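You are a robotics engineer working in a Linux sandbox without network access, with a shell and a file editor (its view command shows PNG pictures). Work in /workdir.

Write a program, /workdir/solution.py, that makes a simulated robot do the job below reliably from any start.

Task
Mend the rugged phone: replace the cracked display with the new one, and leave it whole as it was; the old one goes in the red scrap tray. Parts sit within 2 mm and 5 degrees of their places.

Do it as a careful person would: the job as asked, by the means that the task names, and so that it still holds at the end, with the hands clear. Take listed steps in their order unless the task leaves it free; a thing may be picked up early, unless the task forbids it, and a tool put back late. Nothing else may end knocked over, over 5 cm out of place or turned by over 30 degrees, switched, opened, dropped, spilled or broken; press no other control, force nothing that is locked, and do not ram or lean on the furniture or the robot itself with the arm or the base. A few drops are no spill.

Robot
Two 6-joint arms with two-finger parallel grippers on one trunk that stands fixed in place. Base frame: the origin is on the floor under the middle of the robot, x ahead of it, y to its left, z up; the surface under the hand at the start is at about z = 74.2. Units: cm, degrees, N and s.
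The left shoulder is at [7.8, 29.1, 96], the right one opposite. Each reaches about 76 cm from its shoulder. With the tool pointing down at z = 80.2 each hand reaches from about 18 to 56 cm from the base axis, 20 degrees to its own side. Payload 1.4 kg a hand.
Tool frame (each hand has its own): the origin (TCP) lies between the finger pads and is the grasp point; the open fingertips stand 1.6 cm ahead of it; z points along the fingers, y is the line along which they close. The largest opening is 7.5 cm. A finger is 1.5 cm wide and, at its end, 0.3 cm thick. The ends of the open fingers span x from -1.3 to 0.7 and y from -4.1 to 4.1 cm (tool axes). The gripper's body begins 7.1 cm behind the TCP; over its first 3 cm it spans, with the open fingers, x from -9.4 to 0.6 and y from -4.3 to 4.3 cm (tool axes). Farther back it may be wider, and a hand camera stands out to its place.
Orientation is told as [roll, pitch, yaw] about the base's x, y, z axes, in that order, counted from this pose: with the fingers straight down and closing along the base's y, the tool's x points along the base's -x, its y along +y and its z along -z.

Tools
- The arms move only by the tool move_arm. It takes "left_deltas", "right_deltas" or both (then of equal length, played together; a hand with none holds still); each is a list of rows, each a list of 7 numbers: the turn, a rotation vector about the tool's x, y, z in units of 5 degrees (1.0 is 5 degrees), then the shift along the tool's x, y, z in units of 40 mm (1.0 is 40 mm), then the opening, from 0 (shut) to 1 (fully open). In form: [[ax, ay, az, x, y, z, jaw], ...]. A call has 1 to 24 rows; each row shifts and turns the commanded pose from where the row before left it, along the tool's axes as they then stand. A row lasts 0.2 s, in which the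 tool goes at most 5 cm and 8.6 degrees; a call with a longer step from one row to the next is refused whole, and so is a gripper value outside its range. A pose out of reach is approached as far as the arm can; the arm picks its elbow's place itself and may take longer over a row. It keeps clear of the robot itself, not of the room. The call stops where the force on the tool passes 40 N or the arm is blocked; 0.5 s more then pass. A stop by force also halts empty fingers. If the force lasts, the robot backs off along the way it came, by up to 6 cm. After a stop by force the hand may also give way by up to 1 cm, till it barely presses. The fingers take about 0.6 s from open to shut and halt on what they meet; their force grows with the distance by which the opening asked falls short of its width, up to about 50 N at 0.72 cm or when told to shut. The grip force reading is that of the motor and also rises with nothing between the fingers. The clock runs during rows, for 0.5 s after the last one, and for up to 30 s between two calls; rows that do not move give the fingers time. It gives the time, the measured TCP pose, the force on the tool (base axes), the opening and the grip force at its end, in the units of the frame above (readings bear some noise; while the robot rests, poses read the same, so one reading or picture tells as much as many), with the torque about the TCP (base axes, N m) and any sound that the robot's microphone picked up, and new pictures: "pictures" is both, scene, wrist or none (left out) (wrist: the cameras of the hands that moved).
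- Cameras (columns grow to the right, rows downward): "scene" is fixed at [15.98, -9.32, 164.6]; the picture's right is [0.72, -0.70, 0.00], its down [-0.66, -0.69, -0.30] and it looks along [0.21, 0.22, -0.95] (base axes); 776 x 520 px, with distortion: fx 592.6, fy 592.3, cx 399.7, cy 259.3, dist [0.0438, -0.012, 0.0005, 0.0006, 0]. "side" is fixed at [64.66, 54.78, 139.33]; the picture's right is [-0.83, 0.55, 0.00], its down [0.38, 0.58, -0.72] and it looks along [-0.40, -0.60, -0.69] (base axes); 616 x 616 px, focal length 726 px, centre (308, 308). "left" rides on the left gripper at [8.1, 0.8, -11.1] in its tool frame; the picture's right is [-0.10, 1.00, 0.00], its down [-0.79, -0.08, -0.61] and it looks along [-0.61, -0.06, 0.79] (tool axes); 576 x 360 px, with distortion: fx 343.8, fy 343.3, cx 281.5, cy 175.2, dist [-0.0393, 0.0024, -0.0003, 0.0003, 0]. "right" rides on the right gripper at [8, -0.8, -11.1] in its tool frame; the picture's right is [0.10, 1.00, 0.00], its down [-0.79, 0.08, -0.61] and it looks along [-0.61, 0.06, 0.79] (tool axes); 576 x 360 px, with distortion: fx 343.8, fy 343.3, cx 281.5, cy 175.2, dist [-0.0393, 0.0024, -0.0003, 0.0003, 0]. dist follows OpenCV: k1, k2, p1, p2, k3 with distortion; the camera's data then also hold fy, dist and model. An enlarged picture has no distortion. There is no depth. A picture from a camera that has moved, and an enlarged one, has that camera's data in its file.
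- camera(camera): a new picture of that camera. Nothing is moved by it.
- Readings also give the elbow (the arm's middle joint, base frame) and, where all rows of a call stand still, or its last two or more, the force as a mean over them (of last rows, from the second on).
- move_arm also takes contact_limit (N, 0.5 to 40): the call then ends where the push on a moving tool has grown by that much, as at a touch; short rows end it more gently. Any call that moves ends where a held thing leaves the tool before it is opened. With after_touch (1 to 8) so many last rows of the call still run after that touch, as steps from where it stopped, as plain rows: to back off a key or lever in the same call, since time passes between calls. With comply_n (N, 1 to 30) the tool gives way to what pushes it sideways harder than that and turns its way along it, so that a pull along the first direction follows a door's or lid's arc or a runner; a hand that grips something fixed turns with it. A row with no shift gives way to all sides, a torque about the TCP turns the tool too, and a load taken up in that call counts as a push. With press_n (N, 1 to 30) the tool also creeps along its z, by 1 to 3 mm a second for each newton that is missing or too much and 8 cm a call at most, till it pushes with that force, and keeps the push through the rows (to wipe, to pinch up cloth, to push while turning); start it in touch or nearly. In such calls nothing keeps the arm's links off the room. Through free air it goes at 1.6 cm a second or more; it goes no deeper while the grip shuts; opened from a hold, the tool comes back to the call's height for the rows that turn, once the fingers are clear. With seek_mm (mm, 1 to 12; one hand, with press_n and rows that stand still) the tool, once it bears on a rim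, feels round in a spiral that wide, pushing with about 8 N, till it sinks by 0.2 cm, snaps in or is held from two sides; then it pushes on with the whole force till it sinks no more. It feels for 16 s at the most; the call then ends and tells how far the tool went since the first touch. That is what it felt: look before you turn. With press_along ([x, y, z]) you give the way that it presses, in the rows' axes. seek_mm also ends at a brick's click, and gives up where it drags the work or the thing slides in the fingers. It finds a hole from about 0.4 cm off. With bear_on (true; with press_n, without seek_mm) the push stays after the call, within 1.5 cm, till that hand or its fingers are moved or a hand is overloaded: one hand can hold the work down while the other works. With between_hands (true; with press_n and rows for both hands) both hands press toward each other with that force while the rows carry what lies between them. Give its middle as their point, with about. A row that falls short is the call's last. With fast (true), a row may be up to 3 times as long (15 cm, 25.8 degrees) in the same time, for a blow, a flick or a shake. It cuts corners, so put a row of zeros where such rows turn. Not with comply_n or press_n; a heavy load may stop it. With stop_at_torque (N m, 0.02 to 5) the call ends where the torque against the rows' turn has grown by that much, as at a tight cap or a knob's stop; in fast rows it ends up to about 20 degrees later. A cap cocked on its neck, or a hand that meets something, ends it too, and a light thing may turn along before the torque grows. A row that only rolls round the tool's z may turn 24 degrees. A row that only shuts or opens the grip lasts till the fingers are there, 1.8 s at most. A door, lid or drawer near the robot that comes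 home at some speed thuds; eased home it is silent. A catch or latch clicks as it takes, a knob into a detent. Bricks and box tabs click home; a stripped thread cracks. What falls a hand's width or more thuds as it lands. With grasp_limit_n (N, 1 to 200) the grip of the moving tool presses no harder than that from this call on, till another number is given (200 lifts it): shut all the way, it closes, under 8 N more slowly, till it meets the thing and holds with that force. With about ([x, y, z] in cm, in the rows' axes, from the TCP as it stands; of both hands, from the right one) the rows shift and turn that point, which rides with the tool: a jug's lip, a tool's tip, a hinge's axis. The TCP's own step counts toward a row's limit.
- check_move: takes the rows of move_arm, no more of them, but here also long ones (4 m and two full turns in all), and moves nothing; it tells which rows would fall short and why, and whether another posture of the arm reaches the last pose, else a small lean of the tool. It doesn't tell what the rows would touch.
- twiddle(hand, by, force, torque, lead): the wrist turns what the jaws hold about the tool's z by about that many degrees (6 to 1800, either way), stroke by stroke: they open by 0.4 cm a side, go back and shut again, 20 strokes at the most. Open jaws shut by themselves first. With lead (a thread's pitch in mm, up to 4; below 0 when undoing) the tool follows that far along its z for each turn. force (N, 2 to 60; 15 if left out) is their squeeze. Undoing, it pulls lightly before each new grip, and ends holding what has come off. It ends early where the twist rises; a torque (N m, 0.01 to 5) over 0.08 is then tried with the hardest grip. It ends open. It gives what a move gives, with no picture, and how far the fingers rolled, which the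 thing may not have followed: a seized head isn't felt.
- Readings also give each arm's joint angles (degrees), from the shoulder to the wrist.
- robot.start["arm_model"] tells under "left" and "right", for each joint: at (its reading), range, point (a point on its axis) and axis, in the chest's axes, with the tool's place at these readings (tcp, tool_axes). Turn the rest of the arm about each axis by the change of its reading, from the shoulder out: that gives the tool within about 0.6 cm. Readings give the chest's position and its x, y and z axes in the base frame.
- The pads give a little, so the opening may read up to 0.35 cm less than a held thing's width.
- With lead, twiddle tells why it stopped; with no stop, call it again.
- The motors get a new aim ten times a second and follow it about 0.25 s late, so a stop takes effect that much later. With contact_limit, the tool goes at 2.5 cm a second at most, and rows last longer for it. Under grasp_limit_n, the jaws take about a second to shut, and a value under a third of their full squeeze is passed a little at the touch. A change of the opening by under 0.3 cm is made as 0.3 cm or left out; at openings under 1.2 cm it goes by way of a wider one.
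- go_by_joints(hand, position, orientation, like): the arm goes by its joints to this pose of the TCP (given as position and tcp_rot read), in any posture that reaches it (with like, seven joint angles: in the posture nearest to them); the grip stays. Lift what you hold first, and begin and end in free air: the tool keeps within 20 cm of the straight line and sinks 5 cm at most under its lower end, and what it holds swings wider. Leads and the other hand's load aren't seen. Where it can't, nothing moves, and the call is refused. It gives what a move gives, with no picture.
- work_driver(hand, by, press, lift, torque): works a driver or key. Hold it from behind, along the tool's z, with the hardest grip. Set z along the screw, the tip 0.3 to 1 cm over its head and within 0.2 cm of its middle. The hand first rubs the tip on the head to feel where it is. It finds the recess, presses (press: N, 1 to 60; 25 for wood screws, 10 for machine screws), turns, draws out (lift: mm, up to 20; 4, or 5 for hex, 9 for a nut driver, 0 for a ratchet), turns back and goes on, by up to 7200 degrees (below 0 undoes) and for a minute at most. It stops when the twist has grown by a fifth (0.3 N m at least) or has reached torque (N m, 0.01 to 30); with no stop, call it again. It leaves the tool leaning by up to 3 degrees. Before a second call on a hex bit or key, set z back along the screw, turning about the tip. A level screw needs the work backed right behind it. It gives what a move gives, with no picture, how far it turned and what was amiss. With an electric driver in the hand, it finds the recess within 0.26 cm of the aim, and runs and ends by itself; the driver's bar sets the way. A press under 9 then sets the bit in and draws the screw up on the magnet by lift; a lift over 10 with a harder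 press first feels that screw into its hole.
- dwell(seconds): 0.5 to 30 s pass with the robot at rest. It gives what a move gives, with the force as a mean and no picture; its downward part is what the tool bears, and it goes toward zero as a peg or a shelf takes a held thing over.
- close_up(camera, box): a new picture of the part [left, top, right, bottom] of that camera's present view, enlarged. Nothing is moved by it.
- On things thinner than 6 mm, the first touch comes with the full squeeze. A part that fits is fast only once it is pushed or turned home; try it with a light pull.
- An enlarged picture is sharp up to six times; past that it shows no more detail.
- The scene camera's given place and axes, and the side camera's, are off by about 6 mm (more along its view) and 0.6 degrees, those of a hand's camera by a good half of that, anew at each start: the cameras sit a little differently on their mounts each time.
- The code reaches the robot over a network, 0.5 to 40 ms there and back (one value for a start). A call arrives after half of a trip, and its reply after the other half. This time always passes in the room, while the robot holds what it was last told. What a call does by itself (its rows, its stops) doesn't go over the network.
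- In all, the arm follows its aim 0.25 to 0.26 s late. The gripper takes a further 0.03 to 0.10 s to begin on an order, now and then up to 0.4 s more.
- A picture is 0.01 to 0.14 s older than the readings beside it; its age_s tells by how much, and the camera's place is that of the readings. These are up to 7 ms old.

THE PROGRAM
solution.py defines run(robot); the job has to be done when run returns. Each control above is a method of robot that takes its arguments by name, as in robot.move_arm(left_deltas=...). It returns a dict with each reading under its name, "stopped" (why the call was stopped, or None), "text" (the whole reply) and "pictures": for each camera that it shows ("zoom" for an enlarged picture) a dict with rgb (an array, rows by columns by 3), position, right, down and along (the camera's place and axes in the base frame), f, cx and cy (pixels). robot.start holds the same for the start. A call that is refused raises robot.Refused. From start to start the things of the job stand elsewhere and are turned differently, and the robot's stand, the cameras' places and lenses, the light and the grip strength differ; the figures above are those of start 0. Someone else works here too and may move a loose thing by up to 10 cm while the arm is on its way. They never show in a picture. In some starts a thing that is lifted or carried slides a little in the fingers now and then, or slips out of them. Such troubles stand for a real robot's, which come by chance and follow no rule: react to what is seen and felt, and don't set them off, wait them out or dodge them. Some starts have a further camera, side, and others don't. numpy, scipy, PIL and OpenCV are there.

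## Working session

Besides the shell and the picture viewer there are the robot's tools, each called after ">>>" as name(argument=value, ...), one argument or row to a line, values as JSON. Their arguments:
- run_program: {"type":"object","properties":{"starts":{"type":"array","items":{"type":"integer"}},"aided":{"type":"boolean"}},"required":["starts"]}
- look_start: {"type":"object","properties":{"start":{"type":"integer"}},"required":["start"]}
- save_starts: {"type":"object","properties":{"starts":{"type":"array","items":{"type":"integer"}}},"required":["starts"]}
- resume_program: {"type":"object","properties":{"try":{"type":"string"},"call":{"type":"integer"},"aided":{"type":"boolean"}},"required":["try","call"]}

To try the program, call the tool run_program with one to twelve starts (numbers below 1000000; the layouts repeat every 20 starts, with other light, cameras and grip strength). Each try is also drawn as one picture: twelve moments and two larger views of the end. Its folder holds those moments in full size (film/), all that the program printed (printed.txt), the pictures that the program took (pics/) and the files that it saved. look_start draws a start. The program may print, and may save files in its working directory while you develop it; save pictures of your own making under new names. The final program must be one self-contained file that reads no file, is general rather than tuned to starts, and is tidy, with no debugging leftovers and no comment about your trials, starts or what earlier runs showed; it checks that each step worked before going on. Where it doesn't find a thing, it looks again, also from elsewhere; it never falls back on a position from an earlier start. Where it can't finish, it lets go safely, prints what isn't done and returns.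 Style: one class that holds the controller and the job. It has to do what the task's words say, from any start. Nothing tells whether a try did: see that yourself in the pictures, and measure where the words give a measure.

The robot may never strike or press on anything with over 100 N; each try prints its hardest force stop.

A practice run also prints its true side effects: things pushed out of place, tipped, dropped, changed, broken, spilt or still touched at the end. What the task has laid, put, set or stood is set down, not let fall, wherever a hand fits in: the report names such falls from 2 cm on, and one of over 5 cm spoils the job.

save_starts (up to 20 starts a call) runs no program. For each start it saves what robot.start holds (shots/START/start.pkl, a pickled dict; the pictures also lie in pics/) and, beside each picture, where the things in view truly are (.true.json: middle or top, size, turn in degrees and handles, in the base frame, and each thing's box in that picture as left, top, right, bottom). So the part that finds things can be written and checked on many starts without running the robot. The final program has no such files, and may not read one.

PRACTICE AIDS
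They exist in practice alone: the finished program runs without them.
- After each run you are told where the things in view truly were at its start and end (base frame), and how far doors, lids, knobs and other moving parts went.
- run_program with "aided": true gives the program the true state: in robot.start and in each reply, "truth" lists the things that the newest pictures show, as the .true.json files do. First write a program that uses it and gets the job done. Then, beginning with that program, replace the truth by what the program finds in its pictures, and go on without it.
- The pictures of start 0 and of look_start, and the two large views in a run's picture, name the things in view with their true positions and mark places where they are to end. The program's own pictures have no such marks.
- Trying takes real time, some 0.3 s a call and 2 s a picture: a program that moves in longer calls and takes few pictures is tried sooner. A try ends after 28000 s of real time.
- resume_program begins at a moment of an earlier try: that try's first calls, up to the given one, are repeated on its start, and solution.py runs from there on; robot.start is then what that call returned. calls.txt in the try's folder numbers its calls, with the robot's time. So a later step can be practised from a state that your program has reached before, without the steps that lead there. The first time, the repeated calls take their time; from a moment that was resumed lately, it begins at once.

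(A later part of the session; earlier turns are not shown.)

```bash
cd /workdir; sed -n 1,400p dev/p2.py
```

```text
# ---------------------------------------------------------------- the parts and how they are handled

CLOSE_VIEW, LONG_VIEW = [130, 0, 430, 190], [85, 0, 475, 244]       # boxes in a hand camera's picture

# size: half length, half width and height.
# opening, tips, along: the fingers open so wide and take the part with their tips so high above its foot,
#     so far from its middle. pull_at, drag_at: where else they may take or touch it.
# entry: how high above its seat it first meets the phone. play: the x, y, z and heading within which it sits.
# perch: how far beside its seat it can be rested, and at what height. mark: the place that the camera tells best.
# looks: its shapes, of which aloft and seated name the ones over and on the phone. sway: how far off it may lie there.
BUMPER = dict(size=(.86, 3.3, 1.35), opening=7.5, tips=.45, along=0, pull_at=(0,), view=CLOSE_VIEW,
              entry=1., play=(.25, .2, .3, 3))
BEZEL = dict(size=(7.2, 3., .7), opening=7.3, tips=.12, along=-4, pull_at=(6, -6), drag_at=-6, view=LONG_VIEW,
             entry=.4, play=(.2, .14, .35, 1.2))
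BRACKET = dict(size=(.52, 2.2, .4), opening=5.7, tips=.16, view=CLOSE_VIEW, entry=.3, play=(.17, .12, .21, 2.5),
               perch=(.3, .33), aloft=1, sway=(.2, .1, .2, .3, .3, 1),
               looks=[bracket_shape('mat', 'mat'), bracket_shape('metal', 'cell'), bracket_shape('orange', 'cell')])
DISPLAY = dict(size=(5.65, 2.5, .5), opening=6.3, tips=.28, along=-3, view=LONG_VIEW, entry=.12,
               play=(.05, .07, .065, .8), perch=(.4, .13), mark=-4.5, aloft=1, seated=1, sway=(.1, .1, .005, .05, .05, 1),
               looks=[display_shape(), display_shape(4.95), display_shape(5.195)], seat=pose([-.02, 0, 2.43]))

# In the order in which they come off.
PARTS = {
    'grey bumper': dict(BUMPER, looks=[bumper_shape('grey', -1)], seat=pose([-6.65, 0, 2.25])),
    'orange bumper': dict(BUMPER, looks=[bumper_shape('orange', 1)], seat=pose([6.65, 0, 2.25])),
    'bezel': dict(BEZEL, looks=[bezel_shape()], seat=pose([0, 0, 2.41])),
    'near bracket': dict(BRACKET, seat=pose([-6.01, 0, 2.53]), along=-.3, seated=1),
    'far bracket': dict(BRACKET, seat=pose([5.97, 0, 2.53]), along=.25, seated=2),
    'cracked display': dict(DISPLAY, tips=.25),
    'new display': DISPLAY}
BRACKETS = ('far bracket', 'near bracket')
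SNAP_FITS = ('bezel', 'grey bumper', 'orange bumper')
THINGS = dict(PARTS, fixture=dict(looks=[fixture_shape()], size=(9.2, 4.55, 1.8)),
              body=dict(looks=[body_shape()], size=(7.2, 2.85, 2.9)),
              tray=dict(looks=[tray_shape()], size=(8, 5.5, 2.4)),
              rest=dict(looks=[rest_shape()], size=(3.4, 2, 1.1)),
              reserve=dict(looks=[[]], size=(7.6, 5, .01)))      # mat that is kept free for the bezel

HOME = dict(left=pose([27, 42, 94], DOWN), right=pose([27, -36, 94], DOWN))
NO_BIAS = (np.zeros(3), np.eye(3))
SNAP_FORCE, WEIGHT = 7., 2.         # the pull that a snap fit withstands, and the phone's weight
MOST_GIVE, MOST_PUSH = 7.8, 13.     # how far a pushing arm's aim may lie from its tool; what the glass bears
# The ranges of the pulling hand's lean, and of the holding hand's place on the glass, bearing and tilt.
PULL_CHOICES = [(0, 31), (-3.5, 3.5), (.3, 1.1), (10, 120), (25, 70)]
# In the phone's frame: the bench, and the leaflet that leans back behind the phone.
SURROUNDINGS = [corners(span(40), span(60), (-1, 0)),
                np.r_[corners((11, 40), span(60), [0]), corners((19, 40), span(60), [26])]]
FINE, ROUGH = np.array([.05, .05, .2, .7, .7, .4]), np.array([.12, .12, .2, 1, 1, 1])       # tolerances of a pose
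STILL = np.full(6, 1e-4)


def grasp_pose(name, lean, along=None):
    """The tool's pose in a part's frame, leaning forward by lean, with the fingers at its two sides."""
    axes = turn(y=-lean) @ DOWN
    tip = np.array([.05 + .01 * lean, 0, 1.6])
    height = PARTS[name]['tips'] + ((np.array([-.5, .62]) - tip[0]) * np.sin(np.radians(lean))).max()
    return pose([PARTS[name]['along'] if along is None else along, 0, height] - axes @ tip, axes)


def mark_of(name):
    """The place on a part that the hand camera tells best."""
    return pose([PARTS[name].get('mark', 0), 0, 0])


def holding_way(body, x, y, bearing, tilt, spin):
    """The poses by which the shut right hand comes in from aside and touches the glass at x, y."""
    touch = body @ pose([x, y, 2.95], turn(z=bearing) @ turn(y=-tilt) @ turn(z=spin) @ DOWN) @ rise(-1.6)
    return [rise(2.2) @ touch @ rise(-9), rise(2.2) @ touch, touch]


def downward(T):
    """The way in which a slanted hand pushes on the phone: down, and a little along its fingers."""
    return np.r_[.2 * T[:2, 2] / np.linalg.norm(T[:2, 2]), -1]


def holding_force(pull_at, hold_at):
    """The push that keeps the phone from tipping about its other end when a snap fit is pulled off."""
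    end = THINGS['body']['size'][0]
    return (SNAP_FORCE * (end + abs(pull_at)) - WEIGHT * end) / (end + hold_at * np.sign(pull_at))


def width_of(name):
    return 2 * PARTS[name]['size'][1]


def pieces_of(name):
    return [solid['corners'] for solid in THINGS[name]['looks'][0]]


def box_of(name):
    length, width, height = THINGS[name]['size']
    return [corners(span(length), span(width), (0, height))]


def underside(pieces, step=.6):
    """Points all over the lower faces of these upright pieces."""
    def spaced(values):
        return np.linspace(values.min(), values.max(), int(np.ptp(values) / step) + 2)

    return np.concatenate([corners(spaced(piece[:, 0]), spaced(piece[:, 1]), [piece[:, 2].min()]) for piece in pieces])


class Mender:
    """The controller of both arms, what is known of the bench, and the job. Whatever goes wrong
    raises a RuntimeError, after which the hands are brought to safety and the step is tried again."""

    def __init__(self, robot):
        self.robot = robot
        self.reply = robot.start
        self.part = None                                                    # the one that is being worked on
        self.arm = {hand: arm_model(robot.start, hand) for hand in HOME}
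        self.aim = {hand: self.reading(hand) for hand in HOME}
        self.jaw = {hand: 1. for hand in HOME}
        self.friction = {hand: np.array(FRICTION) for hand in HOME}
        self.play = {hand: np.zeros(6) for hand in HOME}
        self.bias = {hand: NO_BIAS for hand in HOME}                        # true against read pose
        self.in_camera = {}                                                 # each tool, seen from its camera
        self.things = {}                                                    # name: what it is on, pose, shape
        self.free = np.zeros(GRID.shape[:2], bool)                          # where bare mat was seen
        self.spot = {}                                                      # where each part last lay on the bench
        self.snapped = set(SNAP_FITS)
        self.astray = set()                                                 # parts that fell or were moved
        self.way_out = []                                                   # of the hand that holds the phone down
        self.felt = False                                                   # whether the held part's height was felt
        self.attempt = 0
        self.misfits = 0                                                    # times that this part did not sit

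    # ------------------------------------------------------------ readings and what is where

    def reading(self, hand):
        return pose(self.reply[hand + '_position'], turn(*self.reply[hand + '_tcp_rot']) @ DOWN)

    def opening(self, hand):
        return self.reply[hand + '_gripper_width']

    def joints(self, hand):
        """The joint readings, refined by the finer reading of the tool's place."""
        q = np.array(self.reply[hand + '_joint angles'])[JOINTS]
        weight = np.array([6., 6, 6, 1, 1, 1])
        rows = np.r_[jacobian(self.arm[hand], q) * weight[:, None], np.eye(6)]
        error = np.r_[gap(self.reading(hand), forward(self.arm[hand], q)) * weight, np.zeros(6)]
        return q + np.linalg.lstsq(rows, error, rcond=None)[0]

    def reckoned(self, hand):
        """The tool's pose by the readings, less the play in the gears."""
        return stepped(self.reading(hand), -jacobian(self.arm[hand], self.joints(hand)) @ self.play[hand])

    def tool(self, hand):
        """Where the tool truly is."""
        shift, twist_axes = self.bias[hand]
        return pose(shift) @ self.reckoned(hand) @ pose(axes=twist_axes)

    def as_read(self, hand, T):
        """What the readings will say when the tool truly is at T."""
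        shift, twist_axes = self.bias[hand]
        return pose(-shift) @ T @ pose(axes=twist_axes.T)

    def where(self, name):
        if name in self.things:
            return self.where(self.things[name]['on']) @ self.things[name]['pose']
        return np.eye(4) if name == 'bench' else self.tool(name)

    def put(self, name, on, T):
        """Note that a thing now is at T, on the bench, on another thing or in a hand."""
        shape = THINGS[name]['looks'][THINGS[name].get('seated', 0) if on == 'body' else 0]
        self.things[name] = dict(on=on, pose=inv(self.where(on)) @ T, shape=shape)

    def on(self, base):
        return [name for name, thing in self.things.items() if thing['on'] == base]

    def seat(self, name):
        return self.where('body') @ PARTS[name]['seat']

    def off_seat(self, name):
        return gap(inv(self.seat(name) @ mark_of(name)) @ self.where(name) @ mark_of(name), np.eye(4))

    def ground(self, points, margin, pieces=box_of, but=None):
        """The height of whatever lies under each point, or within the margin of it."""
        top = np.full(points.shape[:-1], BENCH)
        for name in set(self.things) - {but, *self.on('left'), *self.on('right')}:
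            T = self.where(name)
            level = inv(flat(*T[:2, 3], 0, heading(T)))
            plan = apply(level, points)[..., :2]
            for piece in pieces(name):
                piece = apply(level @ T, piece)
                inside = ((plan > piece[:, :2].min(0) - margin) & (plan < piece[:, :2].max(0) + margin)).all(-1)
                top[inside] = np.maximum(top[inside], piece[:, 2].max())
        return top

    def lowered(self, name, T):
        """The pose T, raised or lowered until the part just touches what lies under it."""
        points = apply(T, underside(pieces_of(name), .25))
        return rise((self.ground(points, -.1, pieces_of, name) - points[:, 2]).max()) @ T

    def resting(self, name):
        """The ways in which a stray part might lie where it is: as low as it can, level, or leaning to a side."""
        T = level = flat(*self.where(name)[:3, 3], heading(self.where(name)))
        points = underside(pieces_of(name), .25)
        for _ in range(4):
            at = apply(T, points)
            plan = np.c_[apply(inv(level), at)[:, :2], np.ones(len(at))]
            least = self.ground(at, -.1, pieces_of, name) - points[:, 2]
            pitch, roll, _ = np.degrees(np.arctan(linprog([0, 0, 1], -plan, -least, bounds=[span(1), span(1), span(1e3)]).x))
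            T = level @ pose(axes=turn(roll, -pitch))
        return [self.lowered(name, T) for T in [T] + [level @ pose(axes=turn(roll)) for roll in (0, -28, 28)]]

    # ------------------------------------------------------------ moving

    def rows(self, hand, way):
        rows = []
        for before, T in zip([self.aim[hand]] + way, way):
            v, axes = gap(T, before), before[:3, :3]
            rows.append([*map(float, axes.T @ v[3:] / 5), *map(float, axes.T @ v[:3] / 4), self.jaw[hand]])
        return rows

    def command(self, hand, goals, **options):
        """Send the arm's aim along these poses."""
        way = [T for before, goal in zip([self.aim[hand]] + goals, goals) for T in between(before, goal, 4.8, 8.3)]
        for first in range(0, len(way), 24):
            stretch = way[first:first + 24]
            self.heed(hand, stretch[-1], self.robot.move_arm(**{hand + '_deltas': self.rows(hand, stretch)}, **options))
            self.verify(hand)

    def heed(self, hand, aim, reply):
        """Take in what a move gave."""
        before = self.joints(hand)
        self.aim[hand], self.reply = aim, reply
        self.play[hand] = np.clip(self.play[hand] + self.joints(hand) - before, -BACKLASH, BACKLASH)
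        sound = reply['text'].partition('heard:')[2]
        if 'pop' in sound:
            self.snapped.discard(self.part)
        elif 'snap' in sound and self.part in SNAP_FITS:
            self.snapped.add(self.part)

    def verify(self, hand):
        if self.reply['stopped'] or 'out of reach' in self.reply['text']:
            trouble = self.reply['stopped'] or f'a pose was out of reach of the {hand} arm'
            for each in HOME:
                self.aim[each] = self.reading(each)
                self.set_aim(each, self.aim[each])
            raise RuntimeError(trouble)
        for name in self.on(hand):
            if self.opening(hand) < width_of(name) - .5:
                raise RuntimeError(f'the {name} slipped out of the fingers')

    def set_aim(self, hand, T):
        """Set the aim outright: rows only add to it, so that it drifts, and a stop leaves it unknown."""
        angles = Rotation.from_matrix(T[:3, :3] @ DOWN).as_euler('xyz', degrees=True)
        try:
            self.heed(hand, T, self.robot.go_by_joints(hand=hand, position=T[:3, 3].tolist(), orientation=angles.tolist(),
                                                       like=self.reply[hand + '_joint angles']))
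        except self.robot.Refused:
            rows = self.rows(hand, between(self.aim[hand], T, 4.8, 8.3) + [T])
            self.heed(hand, T, self.robot.move_arm(**{hand + '_deltas': rows}))

    def leading(self, hand, q, direction):
        """The aim that makes the joints come to q in these directions, or rest there.
        The shoulder's friction grows with the arm's reach."""
        arm = self.arm[hand]
        reach = np.linalg.norm(forward(arm, q)[:2, 3] - arm['point'][0, :2])
        up, down = self.friction[hand] * [1, (reach + 20) / 56, 1, 1, 1, 1]
        return forward(arm, q + np.where(direction > 0, up, np.where(direction < 0, -down, (up - down) / 2)))

    def glide(self, hand, *goals, step=2.):
        """Move in straight lines through these true poses."""
        arm, q = self.arm[hand], self.joints(hand)
        T, way = forward(arm, q), []
        for goal in goals:
            for T in between(T, self.as_read(hand, goal), step, min(3 * step, 7.5)):
                before, q = q, inverse(arm, T, q)
                if q is None or q[2] < 20:
                    raise RuntimeError(f'the {hand} arm cannot reach that far')
                way.append(self.leading(hand, q, (q - before) * (np.abs(q - before) > .03)))
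        self.command(hand, way + way[-1:])

    def lift(self, hand, height, step=.6):
        self.glide(hand, rise(height) @ self.tool(hand), step=step)

    def travel(self, hand, goal):
        """Go to a true pose by a low way on which the fingers and their load clear everything."""
        points, step, room = np.concatenate(hand_pieces(hand, self.opening(hand))[:4]), 3., 1.8
        for name in self.on(hand):
            points, step, room = np.r_[points, apply(self.things[name]['pose'], underside(box_of(name)))], 1.5, 1.
        start = self.tool(hand)
        way = [start] + between(start, goal, step, 2 * step)
        swept = np.array([apply(T, points) for T in way])
        heights = np.array([T[2, 3] for T in way])
        needed = heights + (self.ground(swept, step / 2 + .6) + room - swept[..., 2]).max(1)
        way = [rise(max(0, up)) @ T for up, T in zip(maximum_filter1d(needed, 3) - heights, way)]
        if way[0][2, 3] > start[2, 3] + .3:
            self.glide(hand, way[0], step=1.)
        self.glide(hand, *way[1:], step=1.2 * step)
        if way[-1][2, 3] > goal[2, 3] + .3:
            self.glide(hand, goal, step=1.)
        self.set_aim(hand, self.aim[hand])

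    def go_home(self, hand):
        if hand == 'right':
            self.bias[hand] = NO_BIAS
        if np.linalg.norm(gap(HOME[hand], self.tool(hand))[:3]) > 5:
            self.travel(hand, HOME[hand])

    def slant(self, hand):
        """How the tool moves when the shoulder alone lifts it by 1 cm."""
        column = jacobian(self.arm[hand], self.joints(hand))[:, 1]
        return column / column[2]

    def gauge(self, hand, tolerance):
        """The matrix that weighs a pose's error by these six tolerances. What is off sideways
        counts as it would be once the shoulder had put the height right."""
        matrix = np.eye(6)
        matrix[:, 2] = -self.slant(hand)
        matrix[2, 2] = 1
        return matrix / np.array(tolerance)[:, None]

    def within(self, hand, goal, tolerance):
        return np.abs(self.gauge(hand, tolerance) @ gap(goal, self.tool(hand))).max() < 1

    def nudge(self, hand, goal, tolerance):
        """One small move toward a true pose, by those joints that do more good than their jitter does harm."""
        q, gauge = self.joints(hand), self.gauge(hand, tolerance)
        J = jacobian(self.arm[hand], q)
        effect, error = gauge @ J, gauge @ gap(goal, self.tool(hand))
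        jitter = np.c_[np.linalg.solve(J, .04 * np.eye(6)), .09 * np.eye(6)]
        options = []
        for moved in list(itertools.product((False, True), repeat=6))[1:]:
            change, moved = np.zeros(6), np.array(moved)
            change[moved] = np.linalg.lstsq(effect[:, moved], error, rcond=None)[0]
            cost = ((error - effect @ change) ** 2).sum() + ((effect[:, moved] @ jitter[moved]) ** 2).sum()
            options.append((cost, change))
        change = min(options, key=lambda option: option[0])[1]
        change = .85 * change + (BACKLASH * np.sign(change) - self.play[hand]) * (change != 0)
        self.set_aim(hand, self.leading(hand, q + change, change))
        self.verify(hand)
        made = (self.joints(hand) - q) * np.sign(change)
        short = np.where(made < .4 * np.abs(change), .3, np.clip(np.abs(change) - made, -.4, .3))
        known = self.friction[hand]
        known[(change < 0).astype(int), range(6)] += .2 * short * (change != 0)
        known[:] = np.clip(known, np.multiply(FRICTION, .6), np.multiply(FRICTION, 1.6))

    def settle(self, hand, goal, tolerance, tries=12):
        """Nudge the tool until it is within these six tolerances of a true pose."""
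        for _ in range(tries):
            if self.within(hand, goal, tolerance):
                return
            self.nudge(hand, goal, tolerance)

    def lower(self, hand, height):
        """Sink to this height by the shoulder alone, so that the jitter of the other joints plays no part."""
        q = self.joints(hand)
        change = np.zeros(6)
        change[1] = (height - self.tool(hand)[2, 3]) / jacobian(self.arm[hand], q)[2, 1]
        count = int(abs(change[1]) / .3) + 1
        self.command(hand, [self.leading(hand, q + change * (i + 1) / count, change) for i in range(count)])

    def relax(self, hand):
        self.command(hand, [self.leading(hand, self.joints(hand), np.zeros(6))])

    def grip(self, hand, opening, force=25):
        if force > 25 or abs(opening / 7.5 - self.jaw[hand]) > .01:
            self.jaw[hand] = opening / 7.5
            self.command(hand, [self.aim[hand]] * 3, grasp_limit_n=force)

    # ------------------------------------------------------------ planning

    def posture(self, hand, T):
        return posture(self.arm[hand], self.as_read(hand, T))

    def bend(self, hand, T):
        """The elbow's bend with the tool at T; 0 if that is out of reach, if the robot's base would be
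        in the way of the hand camera or of its view, or if the hand would come near the leaflet."""
        (x, _, z), q = apply(T, [8.1, 0, -11.1]), self.posture(hand, T)
        ahead = apply(T, [-9.4, 0, -10])[0] - self.where('fixture')[0, 3]
        return 0 if q is None or x < 20.5 and z < 86.5 or x < 17.8 and z < 95 or ahead > 17.3 else q[2]

    def can_go(self, **ways):
        """Whether the arms can follow these aims."""
        rows = {hand + '_deltas': self.rows(hand, way) for hand, way in ways.items()}
        return 'would fall short' not in self.robot.check_move(**rows)['text']

    def can_reach(self, hand, T):
        """Whether the tool can come down on this true pose, with a little to spare."""
        return self.can_go(**{hand: [self.as_read(hand, pose(shift) @ T) for shift in ([0, 0, 4], [-.3, 0, -.7])]})

    def finger_room(self, name, T):
        """How far the ends of the fingers at T stay above whatever lies beside a part."""
        ends = [hand_pieces('left', opening)[:2] for opening in (width_of(name) + .6, width_of(name) + .1)]
        points = apply(T, np.reshape(ends, (-1, 3)))
        return (points[:, 2] - self.ground(points, 0, pieces_of, name)).min()

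    def grasps(self, hand, name, *places, along=None):
        """Grasps with their merits: leaning little, but leaving the elbow well bent with the part at all these places."""
        pitch = -np.degrees(np.arcsin(places[0][2, 0]))
        options = []
        for lean in range(-20, 31, 5):
            grasp = grasp_pose(name, lean + pitch, along)
            bend = min(self.bend(hand, T @ grasp) for T in places)
            options.append((grasp, max(min(bend, 58) - max(.3 * lean, -lean), 0)))
```

```bash
cd /workdir; sed -n 400,780p dev/p2.py
```

```text
            options.append((grasp, max(min(bend, 58) - max(.3 * lean, -lean), 0)))
        return options

    def best_grasp(self, hand, name, *places, along=None):
        return max(self.grasps(hand, name, *places, along=along), key=lambda option: option[1])

    def rooms(self, name, near, margin=1.):
        """Poses on the mat with bare mat around them for a part and the fingers. The nearest come first,
        unless they lie beside the phone or on the displays' ways, where a part that slips would fall on them.
        Last comes the place where the part lay before."""
        half = np.array([max(PARTS[name]['size'][0], 1.6), PARTS[name]['opening'] / 2 + .4]) + margin
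        size, phone = (2 * half / CELL).astype(int) | 1, self.where('fixture')
        points = np.dstack([GRID, np.full(GRID.shape[:2], BENCH)])
        bare = self.free & (self.ground(points, .6) == BENCH) & (self.ground(points + [1.5, 0, 0], .6) < BENCH + 1.5)
        fits = cv2.erode(bare.astype(np.uint8), np.ones(size))[::3, ::3] > 0
        ways = np.zeros(bare.shape, np.float32)
        for end, share in itertools.product(('tray', 'rest'), np.linspace(0, 1, 12)):
            middle = phone[:2, 3] + share * (self.where(end)[:2, 3] - phone[:2, 3])
            ways[(np.abs(GRID - middle) < ([7, 6] if share else [9, 9.5])).all(-1)] = 1
        places, crowding = points[::3, ::3][fits], cv2.blur(ways, size[::-1].tolist())[::3, ::3][fits]
        order = np.argsort(np.linalg.norm(places[:, :2] - near, axis=1) + 30 * np.sqrt(np.abs(crowding)))
        rooms = [flat(*place, heading(phone)) for place in places[order] if place[0] + half[0] < phone[0, 3] + 10]
        return rooms + [self.spot[name]] if name in self.spot else rooms

    def find_room(self, hand, name, near, usable):
        """The nearest room that is usable; looks over more of the mat while there is none."""
        for _ in itertools.chain([None], self.vantages(hand, near)):
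            for T in self.rooms(name, near):
                if usable(T):
                    return T
        raise RuntimeError('there is no room on the mat')

    def strength(self, q):
        """The hardest push on the phone that the soft right arm can give in this posture."""
        T = forward(self.arm['right'], q)
        give = np.linalg.norm(gap(pushing(self.arm['right'], q, 10 * downward(T)), T)[:3])
        return min(MOST_PUSH, 10 * MOST_GIVE / give)

    def plan_pull(self, name):
        """A grasp on a snap fit and a way in for the holding hand, with room between the hands and force to spare."""
        def merit(choice, along):
            grasp, way = grasp_pose(name, choice[0], along), holding_way(body, *choice[1:])
            holder, worker = [extents(T, shut) for T in way], extents(part @ grasp, gripping)
            room = min(clearance(holder[2][6:], others) - .3, clearance(holder[2], pulled) + .8)
            apart = min(clearance(extent, worker) - spare for extent, spare in zip(holder, (1.2, 0, 0)))
            value = min(apart, 2.2) + min(apart - 1, 0) + min(room, 1.5) + 2 * min(room - .7, 0)
            if min(apart, room) < 0:
                return value - 20
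            q, bend = self.posture('right', way[2]), min(self.bend('left', T @ grasp) for T in places)
            if q is None or not bend:
                return value - 10
            leeway = min(q[2] - 38, np.abs(q[:, None] - self.arm['right']['range']).min(), 18)
            spare = self.strength(q) - holding_force(PARTS[name]['seat'][0, 3] + along, choice[1])
            return value + (.35 + .1 * self.attempt) * min(spare, 1.5) + .08 * leeway + .05 * min(bend, 52)

        body, part = self.where('body'), self.where(name)
        places = [part] + [self.where(each) for each in ['reserve'] if name == 'bezel' and each in self.things]
        shut, gripping = hand_pieces('right', 0), hand_pieces('left', width_of(name))
        pulled = extents(part, [np.r_[piece, piece + [0, 0, .7]] for piece in pieces_of(name)])
        others = np.concatenate([extents(body, SURROUNDINGS)] + [extents(self.where(each), box_of(each)) for each in self.things])
        plans, rng = [], np.random.default_rng(self.attempt)
        for enough in (6.5, 5.5, 3):
            for along, spin in itertools.product(PARTS[name]['pull_at'], ((-115, -45), (45, 115))):
                result = differential_evolution(lambda choice: -merit(choice, along), PULL_CHOICES + [spin], maxiter=28,
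                                                popsize=7, polish=False, seed=rng)
                grasp, way = grasp_pose(name, result.x[0], along), holding_way(body, *result.x[1:])
                if self.can_go(left=[self.as_read('left', part @ grasp)] * 4, right=[self.aim['right']] + way):
                    plans.append((-result.fun, grasp, way))
            if plans and max(plan[0] for plan in plans) > enough:
                return max(plans, key=lambda plan: plan[0])[1:]
        raise RuntimeError(f'there is no way to hold the phone down beside the {name}')

    # ------------------------------------------------------------ looking

    def picture(self, camera, box=None):
        if box:
            view = make_view(self.robot.close_up(camera=camera, box=box)['pictures']['zoom'])
        else:
            view = make_view(self.robot.camera(camera=camera)['pictures'][camera])
        if camera in HOME:
            self.in_camera.setdefault(camera, inv(view['pose']) @ self.reading(camera))
        return dict(view, camera=camera)

    def scene(self, view):
        """All known things as a scene whose root is a picture's camera."""
        scene, camera = {name: dict(thing) for name, thing in self.things.items()}, view['camera']
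        for hand in HOME:
            scene[hand] = dict(on='bench', pose=self.tool(hand), shape=hand_shape(hand, self.opening(hand), .6))
        if camera not in HOME:
            return dict(scene, bench=dict(on='camera', pose=inv(view['pose'])))
        scene[camera] = dict(on='camera', pose=self.in_camera[camera], shape=hand_shape(camera, self.opening(camera), .15))
        return dict(scene, slack=dict(on=camera, pose=np.eye(4)), bench=dict(on='slack', pose=inv(self.tool(camera))))

    def match(self, view, names, spreads, search=0, least=.6):
        """Track these things in a picture; if enough of their edges match, keep the result and give their share."""
        scene, hand = self.scene(view), view['camera']
        for name in {*self.on(hand), *self.astray} - set(names):
            scene[name]['shape'] = [dict(solid, material=FINGER) for solid in scene[name]['shape']]
        share = track(view, scene, names, spreads, search)
        if share < least:
            return 0
        if 'slack' in spreads:
            truly, read = inv(scene['slack']['pose'] @ scene['bench']['pose']), self.reckoned(hand)
            self.bias[hand] = (truly[:3, 3] - read[:3, 3], read[:3, :3].T @ truly[:3, :3])
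        for name in set(spreads) & set(self.things):
            self.things[name]['pose'] = scene[name]['pose']
        return share

    def locate(self, view, names, spread, search=0, least=.6):
        """Match a thing, with what it carries, in any of its looks; a stray part also in any way that it may lie."""
        name = names[0]
        thing, results = self.things[name], []
        looks = sorted(THINGS[name]['looks'], key=lambda shape: shape is not thing['shape'])
        starts = [thing['pose']] + (self.resting(name) if search and name in self.astray else [])
        for start, shape in itertools.product(starts, looks):
            self.things[name] = dict(thing, pose=start, shape=shape)
            results.append((self.match(view, names, {name: spread}, search, least), self.things[name]))
            if results[-1][0] > (.85 if name in self.astray else 0):
                break
        share, self.things[name] = max(results, key=lambda result: result[0])
        return share

    def match_phone(self, view, search=0, loose=None):
        """Correct a hand's bias by the phone; the left hand also follows the body's play in the fixture."""
        spreads = dict(slack=np.array([1, 1, 1, 3, 3, 3]) * (.22 + .7 * search ** .5))
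        if view['camera'] == 'left':
            spreads['body'] = [.02, .02, 1e-3, 1e-2, 1e-2, .15]
        if loose:
            spreads[loose] = PARTS[loose].get('sway', (.1, .1, .05, .5, .5, 1))
        found = self.match(view, ['fixture', 'body'] + self.on('body'), spreads, search)
        play = np.array([.1, .1, 0, 0, 0, .8])
        self.things['body']['pose'] = twist(np.clip(gap(self.things['body']['pose'], np.eye(4)), -play, play))
        return found

    def see_phone(self, hand, box, search=0, loose=None):
        view = self.picture(hand, box)
        if not (self.match_phone(view, search, loose) or self.match_phone(view, search + 1.8, loose)):
            raise RuntimeError(f'the phone does not look as expected to the {hand} hand')
        return view

    def see(self, hand, name, search=0):
        """Correct a thing's pose by a close picture; says whether it is there."""
        box = THINGS[name].get('view', LONG_VIEW)
        if self.things[name]['on'] == 'body':
            view = self.see_phone(hand, box, search, None if name in self.snapped else name)
            return (self.locate(view, [name], STILL, least=.4)
                    or self.locate(view, [name], [.5, .5, .3, 4, 4, 8], 1.2, .7))
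        view, tilt = self.picture(hand, box), .3 if THINGS[name]['size'][0] < 1 else 1.
        if name in self.astray:
            tilt = 10 if search else 4
            self.match_phone(view, search)
        spread = [1, 1, .5, tilt, tilt, 5] if search else [.2, .2, .15, tilt / 2, tilt / 2, 1.5]
        return self.locate(view, [name], spread, search)

    def map_mat(self, view):
        """Note where a picture shows bare mat. The arms may hide it from the scene camera."""
        tone, known = overhead(view, self.scene(view), BENCH)
        mat = cv2.medianBlur((resemblance(tone, SHADE) > .4).astype(np.uint8), 7) > 0
        self.free = np.where(~grown(known != MAT, .6) & (mat | (view['camera'] in HOME)), mat, self.free)

    def vantages(self, hand, near):
        """Wide pictures of the bench from one place after another, beginning with those best for this point."""
        side = 1 if hand == 'left' else -1
        places = [pose([x, side * y, 90], DOWN) for x in (25, 35) for y in (-5, 9, 23, 37)]
        places.sort(key=lambda T: np.linalg.norm(T[:2, 3] + [5, 0] - near))
        for T in [None] + [T for T in places if self.bend(hand, T)]:
            if T is None:
                for each in HOME:
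                    self.go_home(each)
            else:
                self.travel(hand, T)
            view = self.picture('scene' if T is None else hand)
            self.map_mat(view)
            yield view

    def seek(self, hand, name, foot=0):
        """Search the bench for a thing whose foot is about so high, with what it carries."""
        last = self.where(name)
        names = [name] + self.on(name) + [part for base in self.on(name) for part in self.on(base)]
        length, width, height = THINGS[name]['size']
        twins = [each for each in self.things if each != name and THINGS[each]['looks'] is THINGS[name]['looks']]
        self.put(name, 'bench', np.eye(4))
        template = from_above({each: self.things[each] for each in names}, np.hypot(length, width) + 1.5)
        self.put(name, 'bench', last)
        for view in self.vantages(hand, last[:2, 3]):
            others = {key: node for key, node in self.scene(view).items() if key not in names}
            places = best_places(template, *overhead(view, others, BENCH + foot + .8 * height))
            for x, y, yaw in places + [(*last[:2, 3], heading(last))] * (name in self.astray):
                self.put(name, 'bench', flat(x, y, BENCH + foot, yaw))
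                if self.confirm(view, names) and all(
                        np.linalg.norm(gap(self.where(name), self.where(twin))[:2]) > 1.5 for twin in twins):
                    return
            self.put(name, 'bench', last)
        raise RuntimeError(f'the {name} is nowhere to be seen')

    def confirm(self, view, names):
        """Check a thing's supposed place in an enlarged picture, and refine it."""
        def along_sight(T, height):
            return pose(eye + (T[:3, 3] - eye) * (height - eye[2]) / (T[2, 3] - eye[2]), T[:3, :3])

        name, guess = names[0], self.where(names[0])
        length, width, height = THINGS[name]['size']
        uv = pixels(view, apply(placed(self.scene(view), name), corners(span(length + 2), span(width + 2), (0, height))))
        half = np.minimum(np.array([1.6, 1]) * (np.ptp(uv, axis=0) / [3.2, 2]).max(), view['size'] / 2)
        middle = np.clip(uv.mean(0), half, view['size'] - half)
        view = self.picture(view['camera'], [int(v) for v in (*middle - half, *middle + half)])
        eye, tilt = inv(placed(self.scene(view), 'bench'))[:3, 3], 2
        if name in self.astray:
            tilt = 6
            self.put(name, 'bench', along_sight(guess, self.resting(name)[0][2, 3]))
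            self.put(name, 'bench', self.resting(name)[0])
        if not self.locate(view, names, [1, 1, 1, tilt, tilt, 8], 1.5):
            return False
        T = self.where(name)
        if name in self.astray:
            self.things[name]['pose'] = along_sight(T, self.lowered(name, along_sight(T, guess[2, 3]))[2, 3])
        else:
            self.put(name, 'bench', along_sight(flat(*T[:3, 3], heading(T)), guess[2, 3]))
        return True

    def calibrate(self, hand):
        """Find the fingers in the hand's own camera, over bare mat."""
        def above(T):
            return T @ pose([-3, 0, 4.6], DOWN)

        near = self.where('fixture')[:2, 3] + [-8 + 4 * self.attempt, 12 if hand == 'left' else -11]
        self.travel(hand, above(self.find_room(hand, 'grey bumper', near, lambda T: self.bend(hand, above(T)))))
        self.grip(hand, 5.3)
        view = self.picture(hand, CLOSE_VIEW)
        scene = {hand: dict(on='camera', pose=inv(view['pose']) @ self.reading(hand))}
        priors = {hand: (scene[hand]['pose'], np.array([.5, .5, .5, .3, .3, .3]))}
        points, tangents = finger_outline(self.opening(hand))
        for reach in (40, 12, 7, 4, 3):
            S = project_edges(view, scene[hand]['pose'], points, tangents)
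            S.update(name=np.full(len(points), hand), a=np.full(len(points), FINGER), b=np.full(len(points), MAT))
            if reach > 12:
                shifts = [find_shifts(view, chosen(S, side * points[:, 1] > 0), np.eye(3), 1.1)[0] for side in (1, -1)]
                seen, quality = pixels(view, S['at'] + np.repeat(shifts, len(points) // 2, 0)), np.ones(len(points))
            else:
                seen, quality = find_edges(view, S, reach)
            miss = adjust(view, scene, priors, S, seen, 2 * quality, min(8, max(1, reach / 3)))
        if ((quality > .2) & (np.abs(miss) < 1.3)).mean() < .75:
            raise RuntimeError(f'the {hand} fingers do not show clearly')
        self.in_camera[hand] = scene[hand]['pose']

    # ------------------------------------------------------------ taking and laying down

    def holds(self, hand, name):
        return -.5 < self.opening(hand) - width_of(name) < .15

    def grasp(self, hand, name, grasp):
        """Bring the open fingers down beside a part, steering by its picture, and shut them on it.
        They go higher where they meet something wider, and lower where they meet nothing."""
        def over(height):
            return self.where(name) @ rise(height) @ grasp

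        part, stray = PARTS[name], name in self.astray
        opening = width_of(name) + .6 if stray else part['opening']
        self.grip(hand, opening)
        self.travel(hand, over(part['size'][2] + 2))
        self.expect(hand, name, 2)
        self.glide(hand, over(part['size'][2] + .6), step=.7)
        self.expect(hand, name, .6)
        room = self.finger_room(name, over(0)) if stray else 0
        height = -np.clip(room, part['tips'] - part['size'][2] + .2, part['tips'] - .05) * stray
        if room + height > -.15:
            self.settle(hand, over(part['size'][2] + .3), ROUGH, 6)
            self.glide(hand, over(height + .03), step=.3)
        for again in range(5) if room + height > -.15 else ():
            self.settle(hand, over(height), [.12, .12, .06, 1, 1, 1.5], 6)
            self.expect(hand, name)
            self.settle(hand, over(height), [.25, .2, .06, 2, 2, 3], 8)
            self.relax(hand)
            if not again and not self.within(hand, over(height), [.3, .3, .12, 3, 3, 4]):
                continue
            self.grip(hand, width_of(name) - 1.1)
            if self.holds(hand, name):
                if self.things[name]['on'] == 'bench' and not stray:
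                    self.spot[name] = self.where(name)
                x, _, z, roll, pitch, _ = gap(grasp @ inv(self.tool(hand)) @ self.where(name), np.eye(4))
                self.put(name, hand, self.tool(hand) @ inv(grasp) @ twist(np.array([x, 0, z, roll, pitch, 0])))
                return
            height += .08 if self.opening(hand) > width_of(name) else -.15
            self.grip(hand, opening)
        if stray:
            self.drag(hand, name)
        raise RuntimeError(f'the fingers did not get hold of the {name}')

    def drag(self, hand, name):
        """Draw a stray part toward lower ground, under the shut fingertips."""
        T, (length, width, height) = self.where(name), PARTS[name]['size']
        around = apply(T, underside([corners(span(length), span(width + 1.5), [0])]))
        shifts = [turn(z=bearing)[:, 0] * 3 for bearing in range(0, 360, 15)]
        shift = min(shifts, key=lambda shift: (self.ground(around + shift, 0, but=name) ** 2).sum())
        top = apply(T, [PARTS[name].get('drag_at', 0), 0, height])
        touch = max((pose(top, turn(y=-lean) @ DOWN) @ rise(-1.6) for lean in (0, 15, 30)),
                    key=lambda T: min(self.bend(hand, T), 50))
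        self.lift(hand, 3)
        self.grip(hand, 0)
        self.travel(hand, rise(1.5) @ touch)
        self.glide(hand, rise(-2) @ touch, pose(1.5 * shift) @ rise(-2.8) @ touch, step=.4)
        self.relax(hand)
        self.lift(hand, 4)

    def expect(self, hand, name, search=0):
        """Make sure that a thing is about where it was; if not, have the step begin anew."""
        if self.see(hand, name, search):
            return
        if name == 'tray':
            self.seek(hand, name)
        elif name not in self.snapped:
            self.lose(name)
        raise RuntimeError(f'the {name} was not where it had been')

    def lose(self, name):
        T = self.where(name)
        self.put(name, 'bench', self.lowered(name, flat(*T[:3, 3], heading(T))))
        self.astray.add(name)

    def take(self, hand, name, destination):
        """Pick up a loose part with a grasp that also suits its destination; a stray one where there is room."""
        if self.things[name]['on'] == hand:
            return
        T, stray = self.where(name), name in self.astray
        alongs = [None] + [0, -2, 2, -4, 4] * (stray and PARTS[name]['size'][0] > 4)
        options = [(merit + 100 * min(self.finger_room(name, T @ grasp), 0) * stray - 2 * rank, grasp)
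                   for rank, along in enumerate(alongs) for grasp, merit in self.grasps(hand, name, T, destination, along=along)
                   if merit]
        for _, grasp in sorted(options, key=lambda option: -option[0]):
            if self.can_reach(hand, T @ grasp):
                self.grasp(hand, name, grasp)
                return self.lift(hand, 1.3, .4)
        if self.things[name]['on'] == 'bench':
            self.astray.add(name)
        raise RuntimeError(f'the {name} is out of reach')

    def lay(self, hand, name, T):
        """Set the held part down at T, let go and see that it lies there."""
        goal = T @ inv(self.things[name]['pose'])
        self.travel(hand, rise(1.2) @ goal)
        self.glide(hand, rise(-.7) @ goal, step=.3)
        self.relax(hand)
        self.put(name, 'bench', flat(*self.where(name)[:2, 3], T[2, 3], heading(self.where(name))))
        self.astray.discard(name)
        self.grip(hand, PARTS[name]['opening'])
        self.lift(hand, PARTS[name]['size'][2] + 2)
        self.expect(hand, name, 1.3)

    def park(self, hand, name, near, suits):
        """Lay the held part on the nearest free mat that suits."""
        def usable(T):
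            bend = min(self.bend(hand, pose(shift) @ T @ held) for shift in ([0, 0, 0], [-1, 0, -1.5]))
            return bend > 42 and suits(T) and self.can_reach(hand, T @ held)

        held = inv(self.things[name]['pose'])
        for _ in range(4):
            T = self.find_room(hand, name, near, usable)
            self.travel(hand, rise(3) @ T @ held)
            self.map_mat(self.picture(hand))
            if any(np.allclose(T, room) for room in self.rooms(name, near, .4)):
                return self.lay(hand, name, T)
        raise RuntimeError(f'there is no room for the {name}')

    # ------------------------------------------------------------ snap fits

    def rehearse(self, way):
        """Learn the right hand's bias on its way in, before the left hand hides the phone from it."""
        self.grip('right', 0)
        self.way_out = way[:1]
        for T, step, search in zip(way, (3, 1.5), (6, 1.2)):
            self.glide('right', T, step=step)
            self.see_phone('right', LONG_VIEW, search)
        self.stop_holding()

    def hold_down(self, way):
        """Press the phone into its fixture with the tips of the shut right hand."""
        back, over, touch = way
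        self.way_out = [back]
        self.glide('right', back, step=3)
        self.set_aim('right', self.aim['right'])
        self.glide('right', over, step=1.5)
```

```bash
cd /workdir; sed -n 780,1142p dev/p2.py
```

```text
        self.glide('right', over, step=1.5)
        self.settle('right', over, [.25, .25, .4, 2, 2, 2], 4)
        self.way_out = [self.tool('right'), back]
        self.glide('right', rise(-1.) @ touch, step=.5)
        q = self.joints('right')
        aims = [pushing(self.arm['right'], q, force * downward(touch)) for force in np.linspace(2, self.strength(q), 8)]
        while aims and not self.can_go(right=aims):
            aims.pop()
        if self.part in self.snapped:
            self.command('right', aims)

    def stop_holding(self):
        way, self.way_out = self.way_out, []
        if way:
            self.relax('right')
            self.glide('right', *way, step=1.2)
            self.glide('right', HOME['right'], step=3)
            self.set_aim('right', self.aim['right'])

    def pull_off(self, name):
        """Pull a snap fit off the phone, which the other hand holds down."""
        for hand in HOME:
            self.go_home(hand)
        grasp, way = self.plan_pull(name)
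        self.rehearse(way)
        self.grasp('left', name, grasp)
        self.hold_down(way)
        start = self.tool('left')
        for height in (.7, 1.2, 1.8, 2.5, 3.5):
            if name in self.snapped and self.tool('left')[2, 3] < start[2, 3] + .6:
                self.glide('left', rise(height) @ start, step=.25)
        if name in self.snapped and not (self.tool('left')[2, 3] > start[2, 3] + .6 and self.phone_lies_flat()):
            self.glide('left', rise(-.2) @ start, step=.25)
            raise RuntimeError(f'the {name} did not come off')
        if name == 'bezel':     # it springs up and pivots in the fingers; the phone levels it again
            self.glide('left', rise(.4) @ start, step=.3)
        self.stop_holding()
        self.glide('left', rise(2) @ start, step=.4)
        self.snapped.discard(name)
        self.see_fit(name, 1)

    def phone_lies_flat(self):
        view = self.see_phone('left', LONG_VIEW, .6)
        return self.match(view, ['body'] + self.on('body'), dict(body=STILL), least=.75)

    def press(self, name, most):
        """Push down harder and harder until the part snaps in."""
        q = self.joints('left')
        for force in range(8, most + 1, 4):
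            if name not in self.snapped:
                self.command('left', [pushing(self.arm['left'], q, [0, 0, -force])] * 2)
        self.relax('left')

    def press_home(self, name):
        """Press on a snap fit that lies on its seat, with a fingertip on either side of its middle."""
        def over(height):
            return rise(height) @ self.seat(name) @ touch

        part = PARTS[name]
        grasp, _ = self.best_grasp('left', name, self.seat(name) @ pose([-part['along'], 0, 0]))
        touch = pose([-part['along'], 0, part['size'][2] - part['tips']]) @ grasp
        self.grip('left', 5.)
        self.travel('left', over(1.8))
        self.see_phone('left', LONG_VIEW, 1.2)
        self.glide('left', over(.7), step=.5)
        self.settle('left', stepped(over(.1), self.slant('left') * .5), [.2, .07, .2, 1, 1, 1])
        self.lower('left', over(-.1)[2, 3])
        self.press(name, 32)
        self.lift('left', 2)

    # ------------------------------------------------------------ fitting

    def measure_hold(self, name):
        """See how the part sits in the left hand, over the bare place that it came from."""
        above = rise(1.3) @ self.spot[name] @ inv(self.things[name]['pose'])
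        if np.linalg.norm(gap(above, self.tool('left'))[:3]) > 2:
            self.travel('left', above)
        self.put(name, 'left', self.where(name))
        self.felt = False
        view = self.picture('left', PARTS[name]['view'])
        if not (self.match(view, [name], {name: [.2, .05, .2, .3, .3, .3]}, .4, .65)
                or self.match(view, [name], {name: [.5, .1, .5, 1, 8, 1]}, 1.2)):
            raise RuntimeError(f'the {name} does not show clearly in the hand')

    def see_fit(self, name, search=0):
        """See the phone, and whether the part that is held over it has slid or even pivoted in the fingers."""
        view = self.see_phone('left', PARTS[name]['view'], search)
        self.things[name]['shape'] = PARTS[name]['looks'][PARTS[name].get('aloft', 0)]
        kept = self.match(view, [name], {name: STILL}, least=0)
        if any(self.match(view, [name], {name: [.4, .05, .4, .5, pivot, .5]}, .8, max(.75, kept + .2))
               for pivot, poor in ((.5, .75), (5, .55)) if kept < poor):
            self.felt = False

    def feel(self, name):
        """A picture tells little of how far off the held part is: rest it beside its seat, on the pegs or on a rail."""
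        aside, height = PARTS[name]['perch']
        self.lower('left', self.align(name, (0, aside), 2 * FINE) + height - .3)
        self.see_fit(name)
        eye, part = self.tool('left') @ inv(self.in_camera['left']), self.where(name)
        line = (part @ mark_of(name) - eye)[:3, 3]
        self.things[name]['pose'] = inv(self.tool('left')) @ pose(line * (height - self.off_seat(name)[2]) / line[2]) @ part
        self.felt = True

    def align(self, name, shift, tolerance=FINE):
        """Bring the held part to where lowering it by the shoulder will take it into its seat, shifted
        so. Gives the tool's height for the seated part."""
        def over(height):
            entering = rise(entry) @ self.seat(name) @ pose([*shift, 0]) @ inv(self.things[name]['pose'])
            return stepped(entering, self.slant('left') * (height - entry))

        entry = PARTS[name]['entry']
        self.glide('left', over(entry + .55), step=.5)
        for _ in range(5):
            self.settle('left', over(entry + .45), tolerance)
            self.see_fit(name)
            if self.within('left', over(entry + .45), 1.4 * tolerance):
                break
        return over(0)[2, 3]

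    def fit(self, name):
        """Bring the held part into its seat; where it rides on something, try a little aside."""
        part = PARTS[name]
        above = rise(part['entry'] + 1.2) @ self.seat(name) @ inv(self.things[name]['pose'])
        if not self.bend('left', above):
            raise RuntimeError(f'the {name} is askew in the fingers')
        self.travel('left', above)
        self.see_fit(name, 1.5)
        brackets = [self.off_seat(other)[0] for other in BRACKETS if name == 'bezel']
        for steps in ((0, 0), (0, 0), (1, 0), (-1, 0), (0, -1), (0, 1), (2, 0), (-2, 0)):
            shift = np.multiply(steps, min(.07, .7 * part['play'][0])) + [sum(brackets) / 2, 0]
            if (self.hook_on if 'bumper' in name else self.set_in)(name, shift):
                return
        self.misfits += 1
        raise RuntimeError(f'the {name} does not go into its seat')

    def set_in(self, name, shift):
        """Lower a part until it or the fingers rest, and see whether it is in its seat."""
        if 'perch' in PARTS[name] and not self.felt:
            self.feel(name)
        self.lower('left', self.align(name, shift) - .3)
        self.see_fit(name)
        room = self.finger_room(name, self.seat(name) @ inv(self.things[name]['pose']))
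        held_up = np.clip(-room, 0, .1) if 'display' in name else 0
        return self.sits(name, held_up) and (self.felt or 'perch' not in PARTS[name])

    def hook_on(self, name, shift):
        """Lower a bumper just beyond the phone's end, draw it against that end and press it on."""
        end = np.sign(PARTS[name]['seat'][0, 3])
        self.grip('left', width_of(name) - 1.1, 50)
        self.lower('left', self.align(name, shift + [.15 * end, 0]) + .6)
        for height in (.35, -.1):
            self.glide('left', self.seat(name) @ pose([-.2 * end, 0, height]) @ inv(self.things[name]['pose']), step=.2)
        self.press(name, 28)
        return name in self.snapped

    def sits(self, name, held_up=0):
        x, y, z, _, _, yaw = self.off_seat(name)
        return ([abs(x), abs(y), z - held_up, abs(yaw)] < np.multiply(PARTS[name]['play'], 1 + self.misfits / 5)).all()

    def hover(self, name, along=None):
        """Bring the left hand to where it has a good view of a part's seat."""
        self.travel('left', rise(2.2) @ self.seat(name) @ self.best_grasp('left', name, self.seat(name), along=along)[0])

    def seen_seated(self, name, search=.8):
        """See whether a part sits; the display at both ends, as it looks much the same with one of them lifted."""
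        self.expect('left', name, search)
        if 'display' in name and self.sits(name):
            self.hover(name, 5)
            self.expect('left', name, search)
        return self.sits(name)

    def check_seat(self, name):
        if not self.seen_seated(name):
            self.misfits += 1
            raise RuntimeError(f'the {name} does not sit in its seat')

    def still_sits(self, name):
        if name not in self.on('body'):
            return False
        self.grip('left', PARTS[name]['opening'])
        self.hover(name)
        return self.seen_seated(name, 1.5)

    # ------------------------------------------------------------ the job's steps

    def find_phone(self):
        self.put('fixture', 'bench', flat(42, 8, BENCH, 0))
        self.put('body', 'fixture', self.where('fixture'))
        for name in list(PARTS)[:-1]:
            self.put(name, 'body', self.seat(name))
        self.seek('left', 'fixture')

    def find_others(self):
        phone = self.where('fixture')
        self.put('tray', 'bench', phone @ pose([0, -20, 0]))
        self.seek('right', 'tray')
        self.put('new display', 'bench', phone @ pose([0, 15, 0]))
        self.seek('left', 'new display', 1.1)
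        self.spot['new display'] = self.where('new display')
        self.put('rest', 'bench', rise(-1.1) @ self.where('new display'))

    def get_bearings(self, hand):
        self.travel(hand, self.where('body') @ pose([-3, 0, 10], DOWN))
        self.see_phone(hand, LONG_VIEW, 5)

    def get_ready(self, hand):
        self.calibrate(hand)
        if hand == 'left':
            self.get_bearings(hand)
        else:
            self.go_home(hand)

    def turn_to(self, name):
        """Begin work on a part. If it has strayed, find it; it may have fallen just about into its seat."""
        self.part = name
        if name in self.astray and self.things[name]['on'] == 'bench':
            self.seek('left' if self.where(name)[1, 3] > 0 else 'right', name, 1)
            if (np.abs(self.off_seat(name)) < [.5, .5, .6, 5, 5, 4]).all():
                self.put(name, 'body', self.where(name))
                self.astray.discard(name)

    def parking(self, name):
        """Where a part that is to go back on had best wait, and a test of whether it can be fetched from a place."""
        least = min(48, self.best_grasp('left', name, self.seat(name))[1] - 2)
        near = apply(self.where('fixture'), [PARTS[name]['seat'][0, 3] / 2, 11, 0])[:2]
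        return near, lambda T: self.best_grasp('left', name, T, pose([-2, 0, 0]) @ T, self.seat(name))[1] > least

    def keep_room(self):
        grasp, _ = self.plan_pull('bezel')
        near, suits = self.parking('bezel')
        room = self.find_room('left', 'bezel', near, lambda T: suits(T) and self.bend('left', T @ grasp) > 45)
        self.put('reserve', 'bench', room)

    def remove(self, name):
        """Take a part off the phone, or from wherever it has strayed, and lay it on the mat."""
        self.turn_to(name)
        if name in self.snapped:
            self.pull_off(name)
        elif self.things[name]['on'] == 'bench' and name not in self.astray:
            return
        self.set_aside(name)

    def set_aside(self, name):
        self.take('left', name, self.where(name))
        if name == 'bezel':
            self.things.pop('reserve', None)
        self.park('left', name, *self.parking(name))

    def scrap(self, name):
        """Lay the old display in the tray; if no hand reaches both, pass it on by way of the mat."""
        def in_tray():
            return self.where('tray') @ rise(.4)

        def merit(hand, *places):
            return self.best_grasp(hand, name, *places)[1]

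        self.turn_to(name)
        for _ in range(3):
            outline = np.abs(apply(inv(in_tray()) @ self.where(name), box_of(name)[0]))
            if self.things[name]['on'] == 'bench' and (outline < [7.9, 5.4, 1.2]).all():
                return self.go_home('right')
            hand, other = sorted(HOME, reverse=True, key=lambda hand: (
                name in self.on(hand), merit(hand, self.where(name), in_tray()), merit(hand, self.where(name))))
            self.go_home(other)
            if hand == 'right' and self.bias[hand] is NO_BIAS and self.things[name]['on'] == 'body':
                self.get_bearings(hand)
            self.take(hand, name, in_tray() if merit(hand, self.where(name), in_tray()) else self.where(name))
            held = inv(self.things[name]['pose'])
            if self.bend(hand, rise(4) @ in_tray() @ held):
                self.travel(hand, rise(3.2) @ in_tray() @ held)
                self.expect(hand, 'tray', 2.5)
                self.lay(hand, name, in_tray())
            else:
                self.park(hand, name, (32, 0), lambda T: merit(other, T, in_tray()))
        raise RuntimeError('the tray is out of reach')

    def mount(self, name):
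        """Put a part on the phone. After a trouble with the bezel, see to the brackets under it first."""
        self.turn_to(name)
        recheck = name == 'bezel' and self.attempt and name not in self.snapped
        if recheck and name in self.on('body') or name in self.astray or name in self.on('left'):
            self.set_aside(name)
        for bracket in BRACKETS if recheck else ():
            if not self.still_sits(bracket):
                self.mount(bracket)
                self.part = name
        if name not in SNAP_FITS and self.still_sits(name):
            return
        if name not in self.snapped:
            self.take('left', name, self.seat(name))
            self.measure_hold(name)
            self.fit(name)
            self.relax('left')
            self.put(name, 'body', self.seat(name))
            self.grip('left', PARTS[name]['opening'])
            self.lift('left', 2)
        if name in SNAP_FITS and name not in self.snapped:
            self.check_seat(name)
            self.press_home(name)
        if name in self.snapped:
            self.put(name, 'body', self.seat(name))
        elif name in SNAP_FITS:
            raise RuntimeError(f'the {name} did not snap in')
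        self.check_seat(name)

    def recover(self):
        """After a trouble: note what was lost from the fingers, and get the hands into free air."""
        for hand in HOME:
            for name in self.on(hand):
                if name in self.snapped:
                    self.put(name, 'body', self.seat(name))
                    self.grip(hand, PARTS[name]['opening'])
                elif not self.holds(hand, name):
                    self.lose(name)
        self.stop_holding()
        for hand in HOME:
            self.relax(hand)
            low = BENCH + 9 - self.tool(hand)[2, 3]
            if low > 0 and not self.on(hand):
                self.lift(hand, low)

    def persist(self, step, *arguments):
        """Do a step, trying again after troubles; says whether it got done."""
        self.misfits = 0
        for self.attempt in range(9):
            try:
                if self.attempt:
                    self.recover()
                step(*arguments)
                return True
            except (RuntimeError, self.robot.Refused) as trouble:
                print(f'Trouble: {trouble}.')
        return False

    def withdraw(self):
        """Lay down whatever is held, if need be where it came from, and clear the hands away."""
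        self.recover()
        for hand in HOME:
            for name in self.on(hand):
                if name in self.spot or self.attempt > 1:
                    self.lay(hand, name, self.spot.get(name, self.seat(name)))
                else:
                    self.park(hand, name, self.where(name)[:2, 3], lambda T: True)
            self.go_home(hand)

    def steps(self):
        steps = [('find the phone', self.find_phone), ('find the tray and the new display', self.find_others)]
        steps += [(f'set up the {hand} camera', self.get_ready, hand) for hand in ('right', 'left')]
        steps += [('find room for the bezel', self.keep_room)]
        steps += [(f'take off the {name}', self.remove, name) for name in list(PARTS)[:-2]]
        steps += [('lay the cracked display in the tray', self.scrap, 'cracked display')]
        return steps + [(f'fit the {name}', self.mount, name) for name in list(PARTS)[::-1] if name != 'cracked display']

    def mend(self):
        steps = self.steps()
        while steps and self.persist(*steps[0][1:]):
            steps.pop(0)
        self.persist(self.withdraw)
        print('Not done: ' + ', '.join(step[0] for step in steps) + '.' if steps else 'The phone is mended.')


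def run(robot):
    Mender(robot).mend()
```

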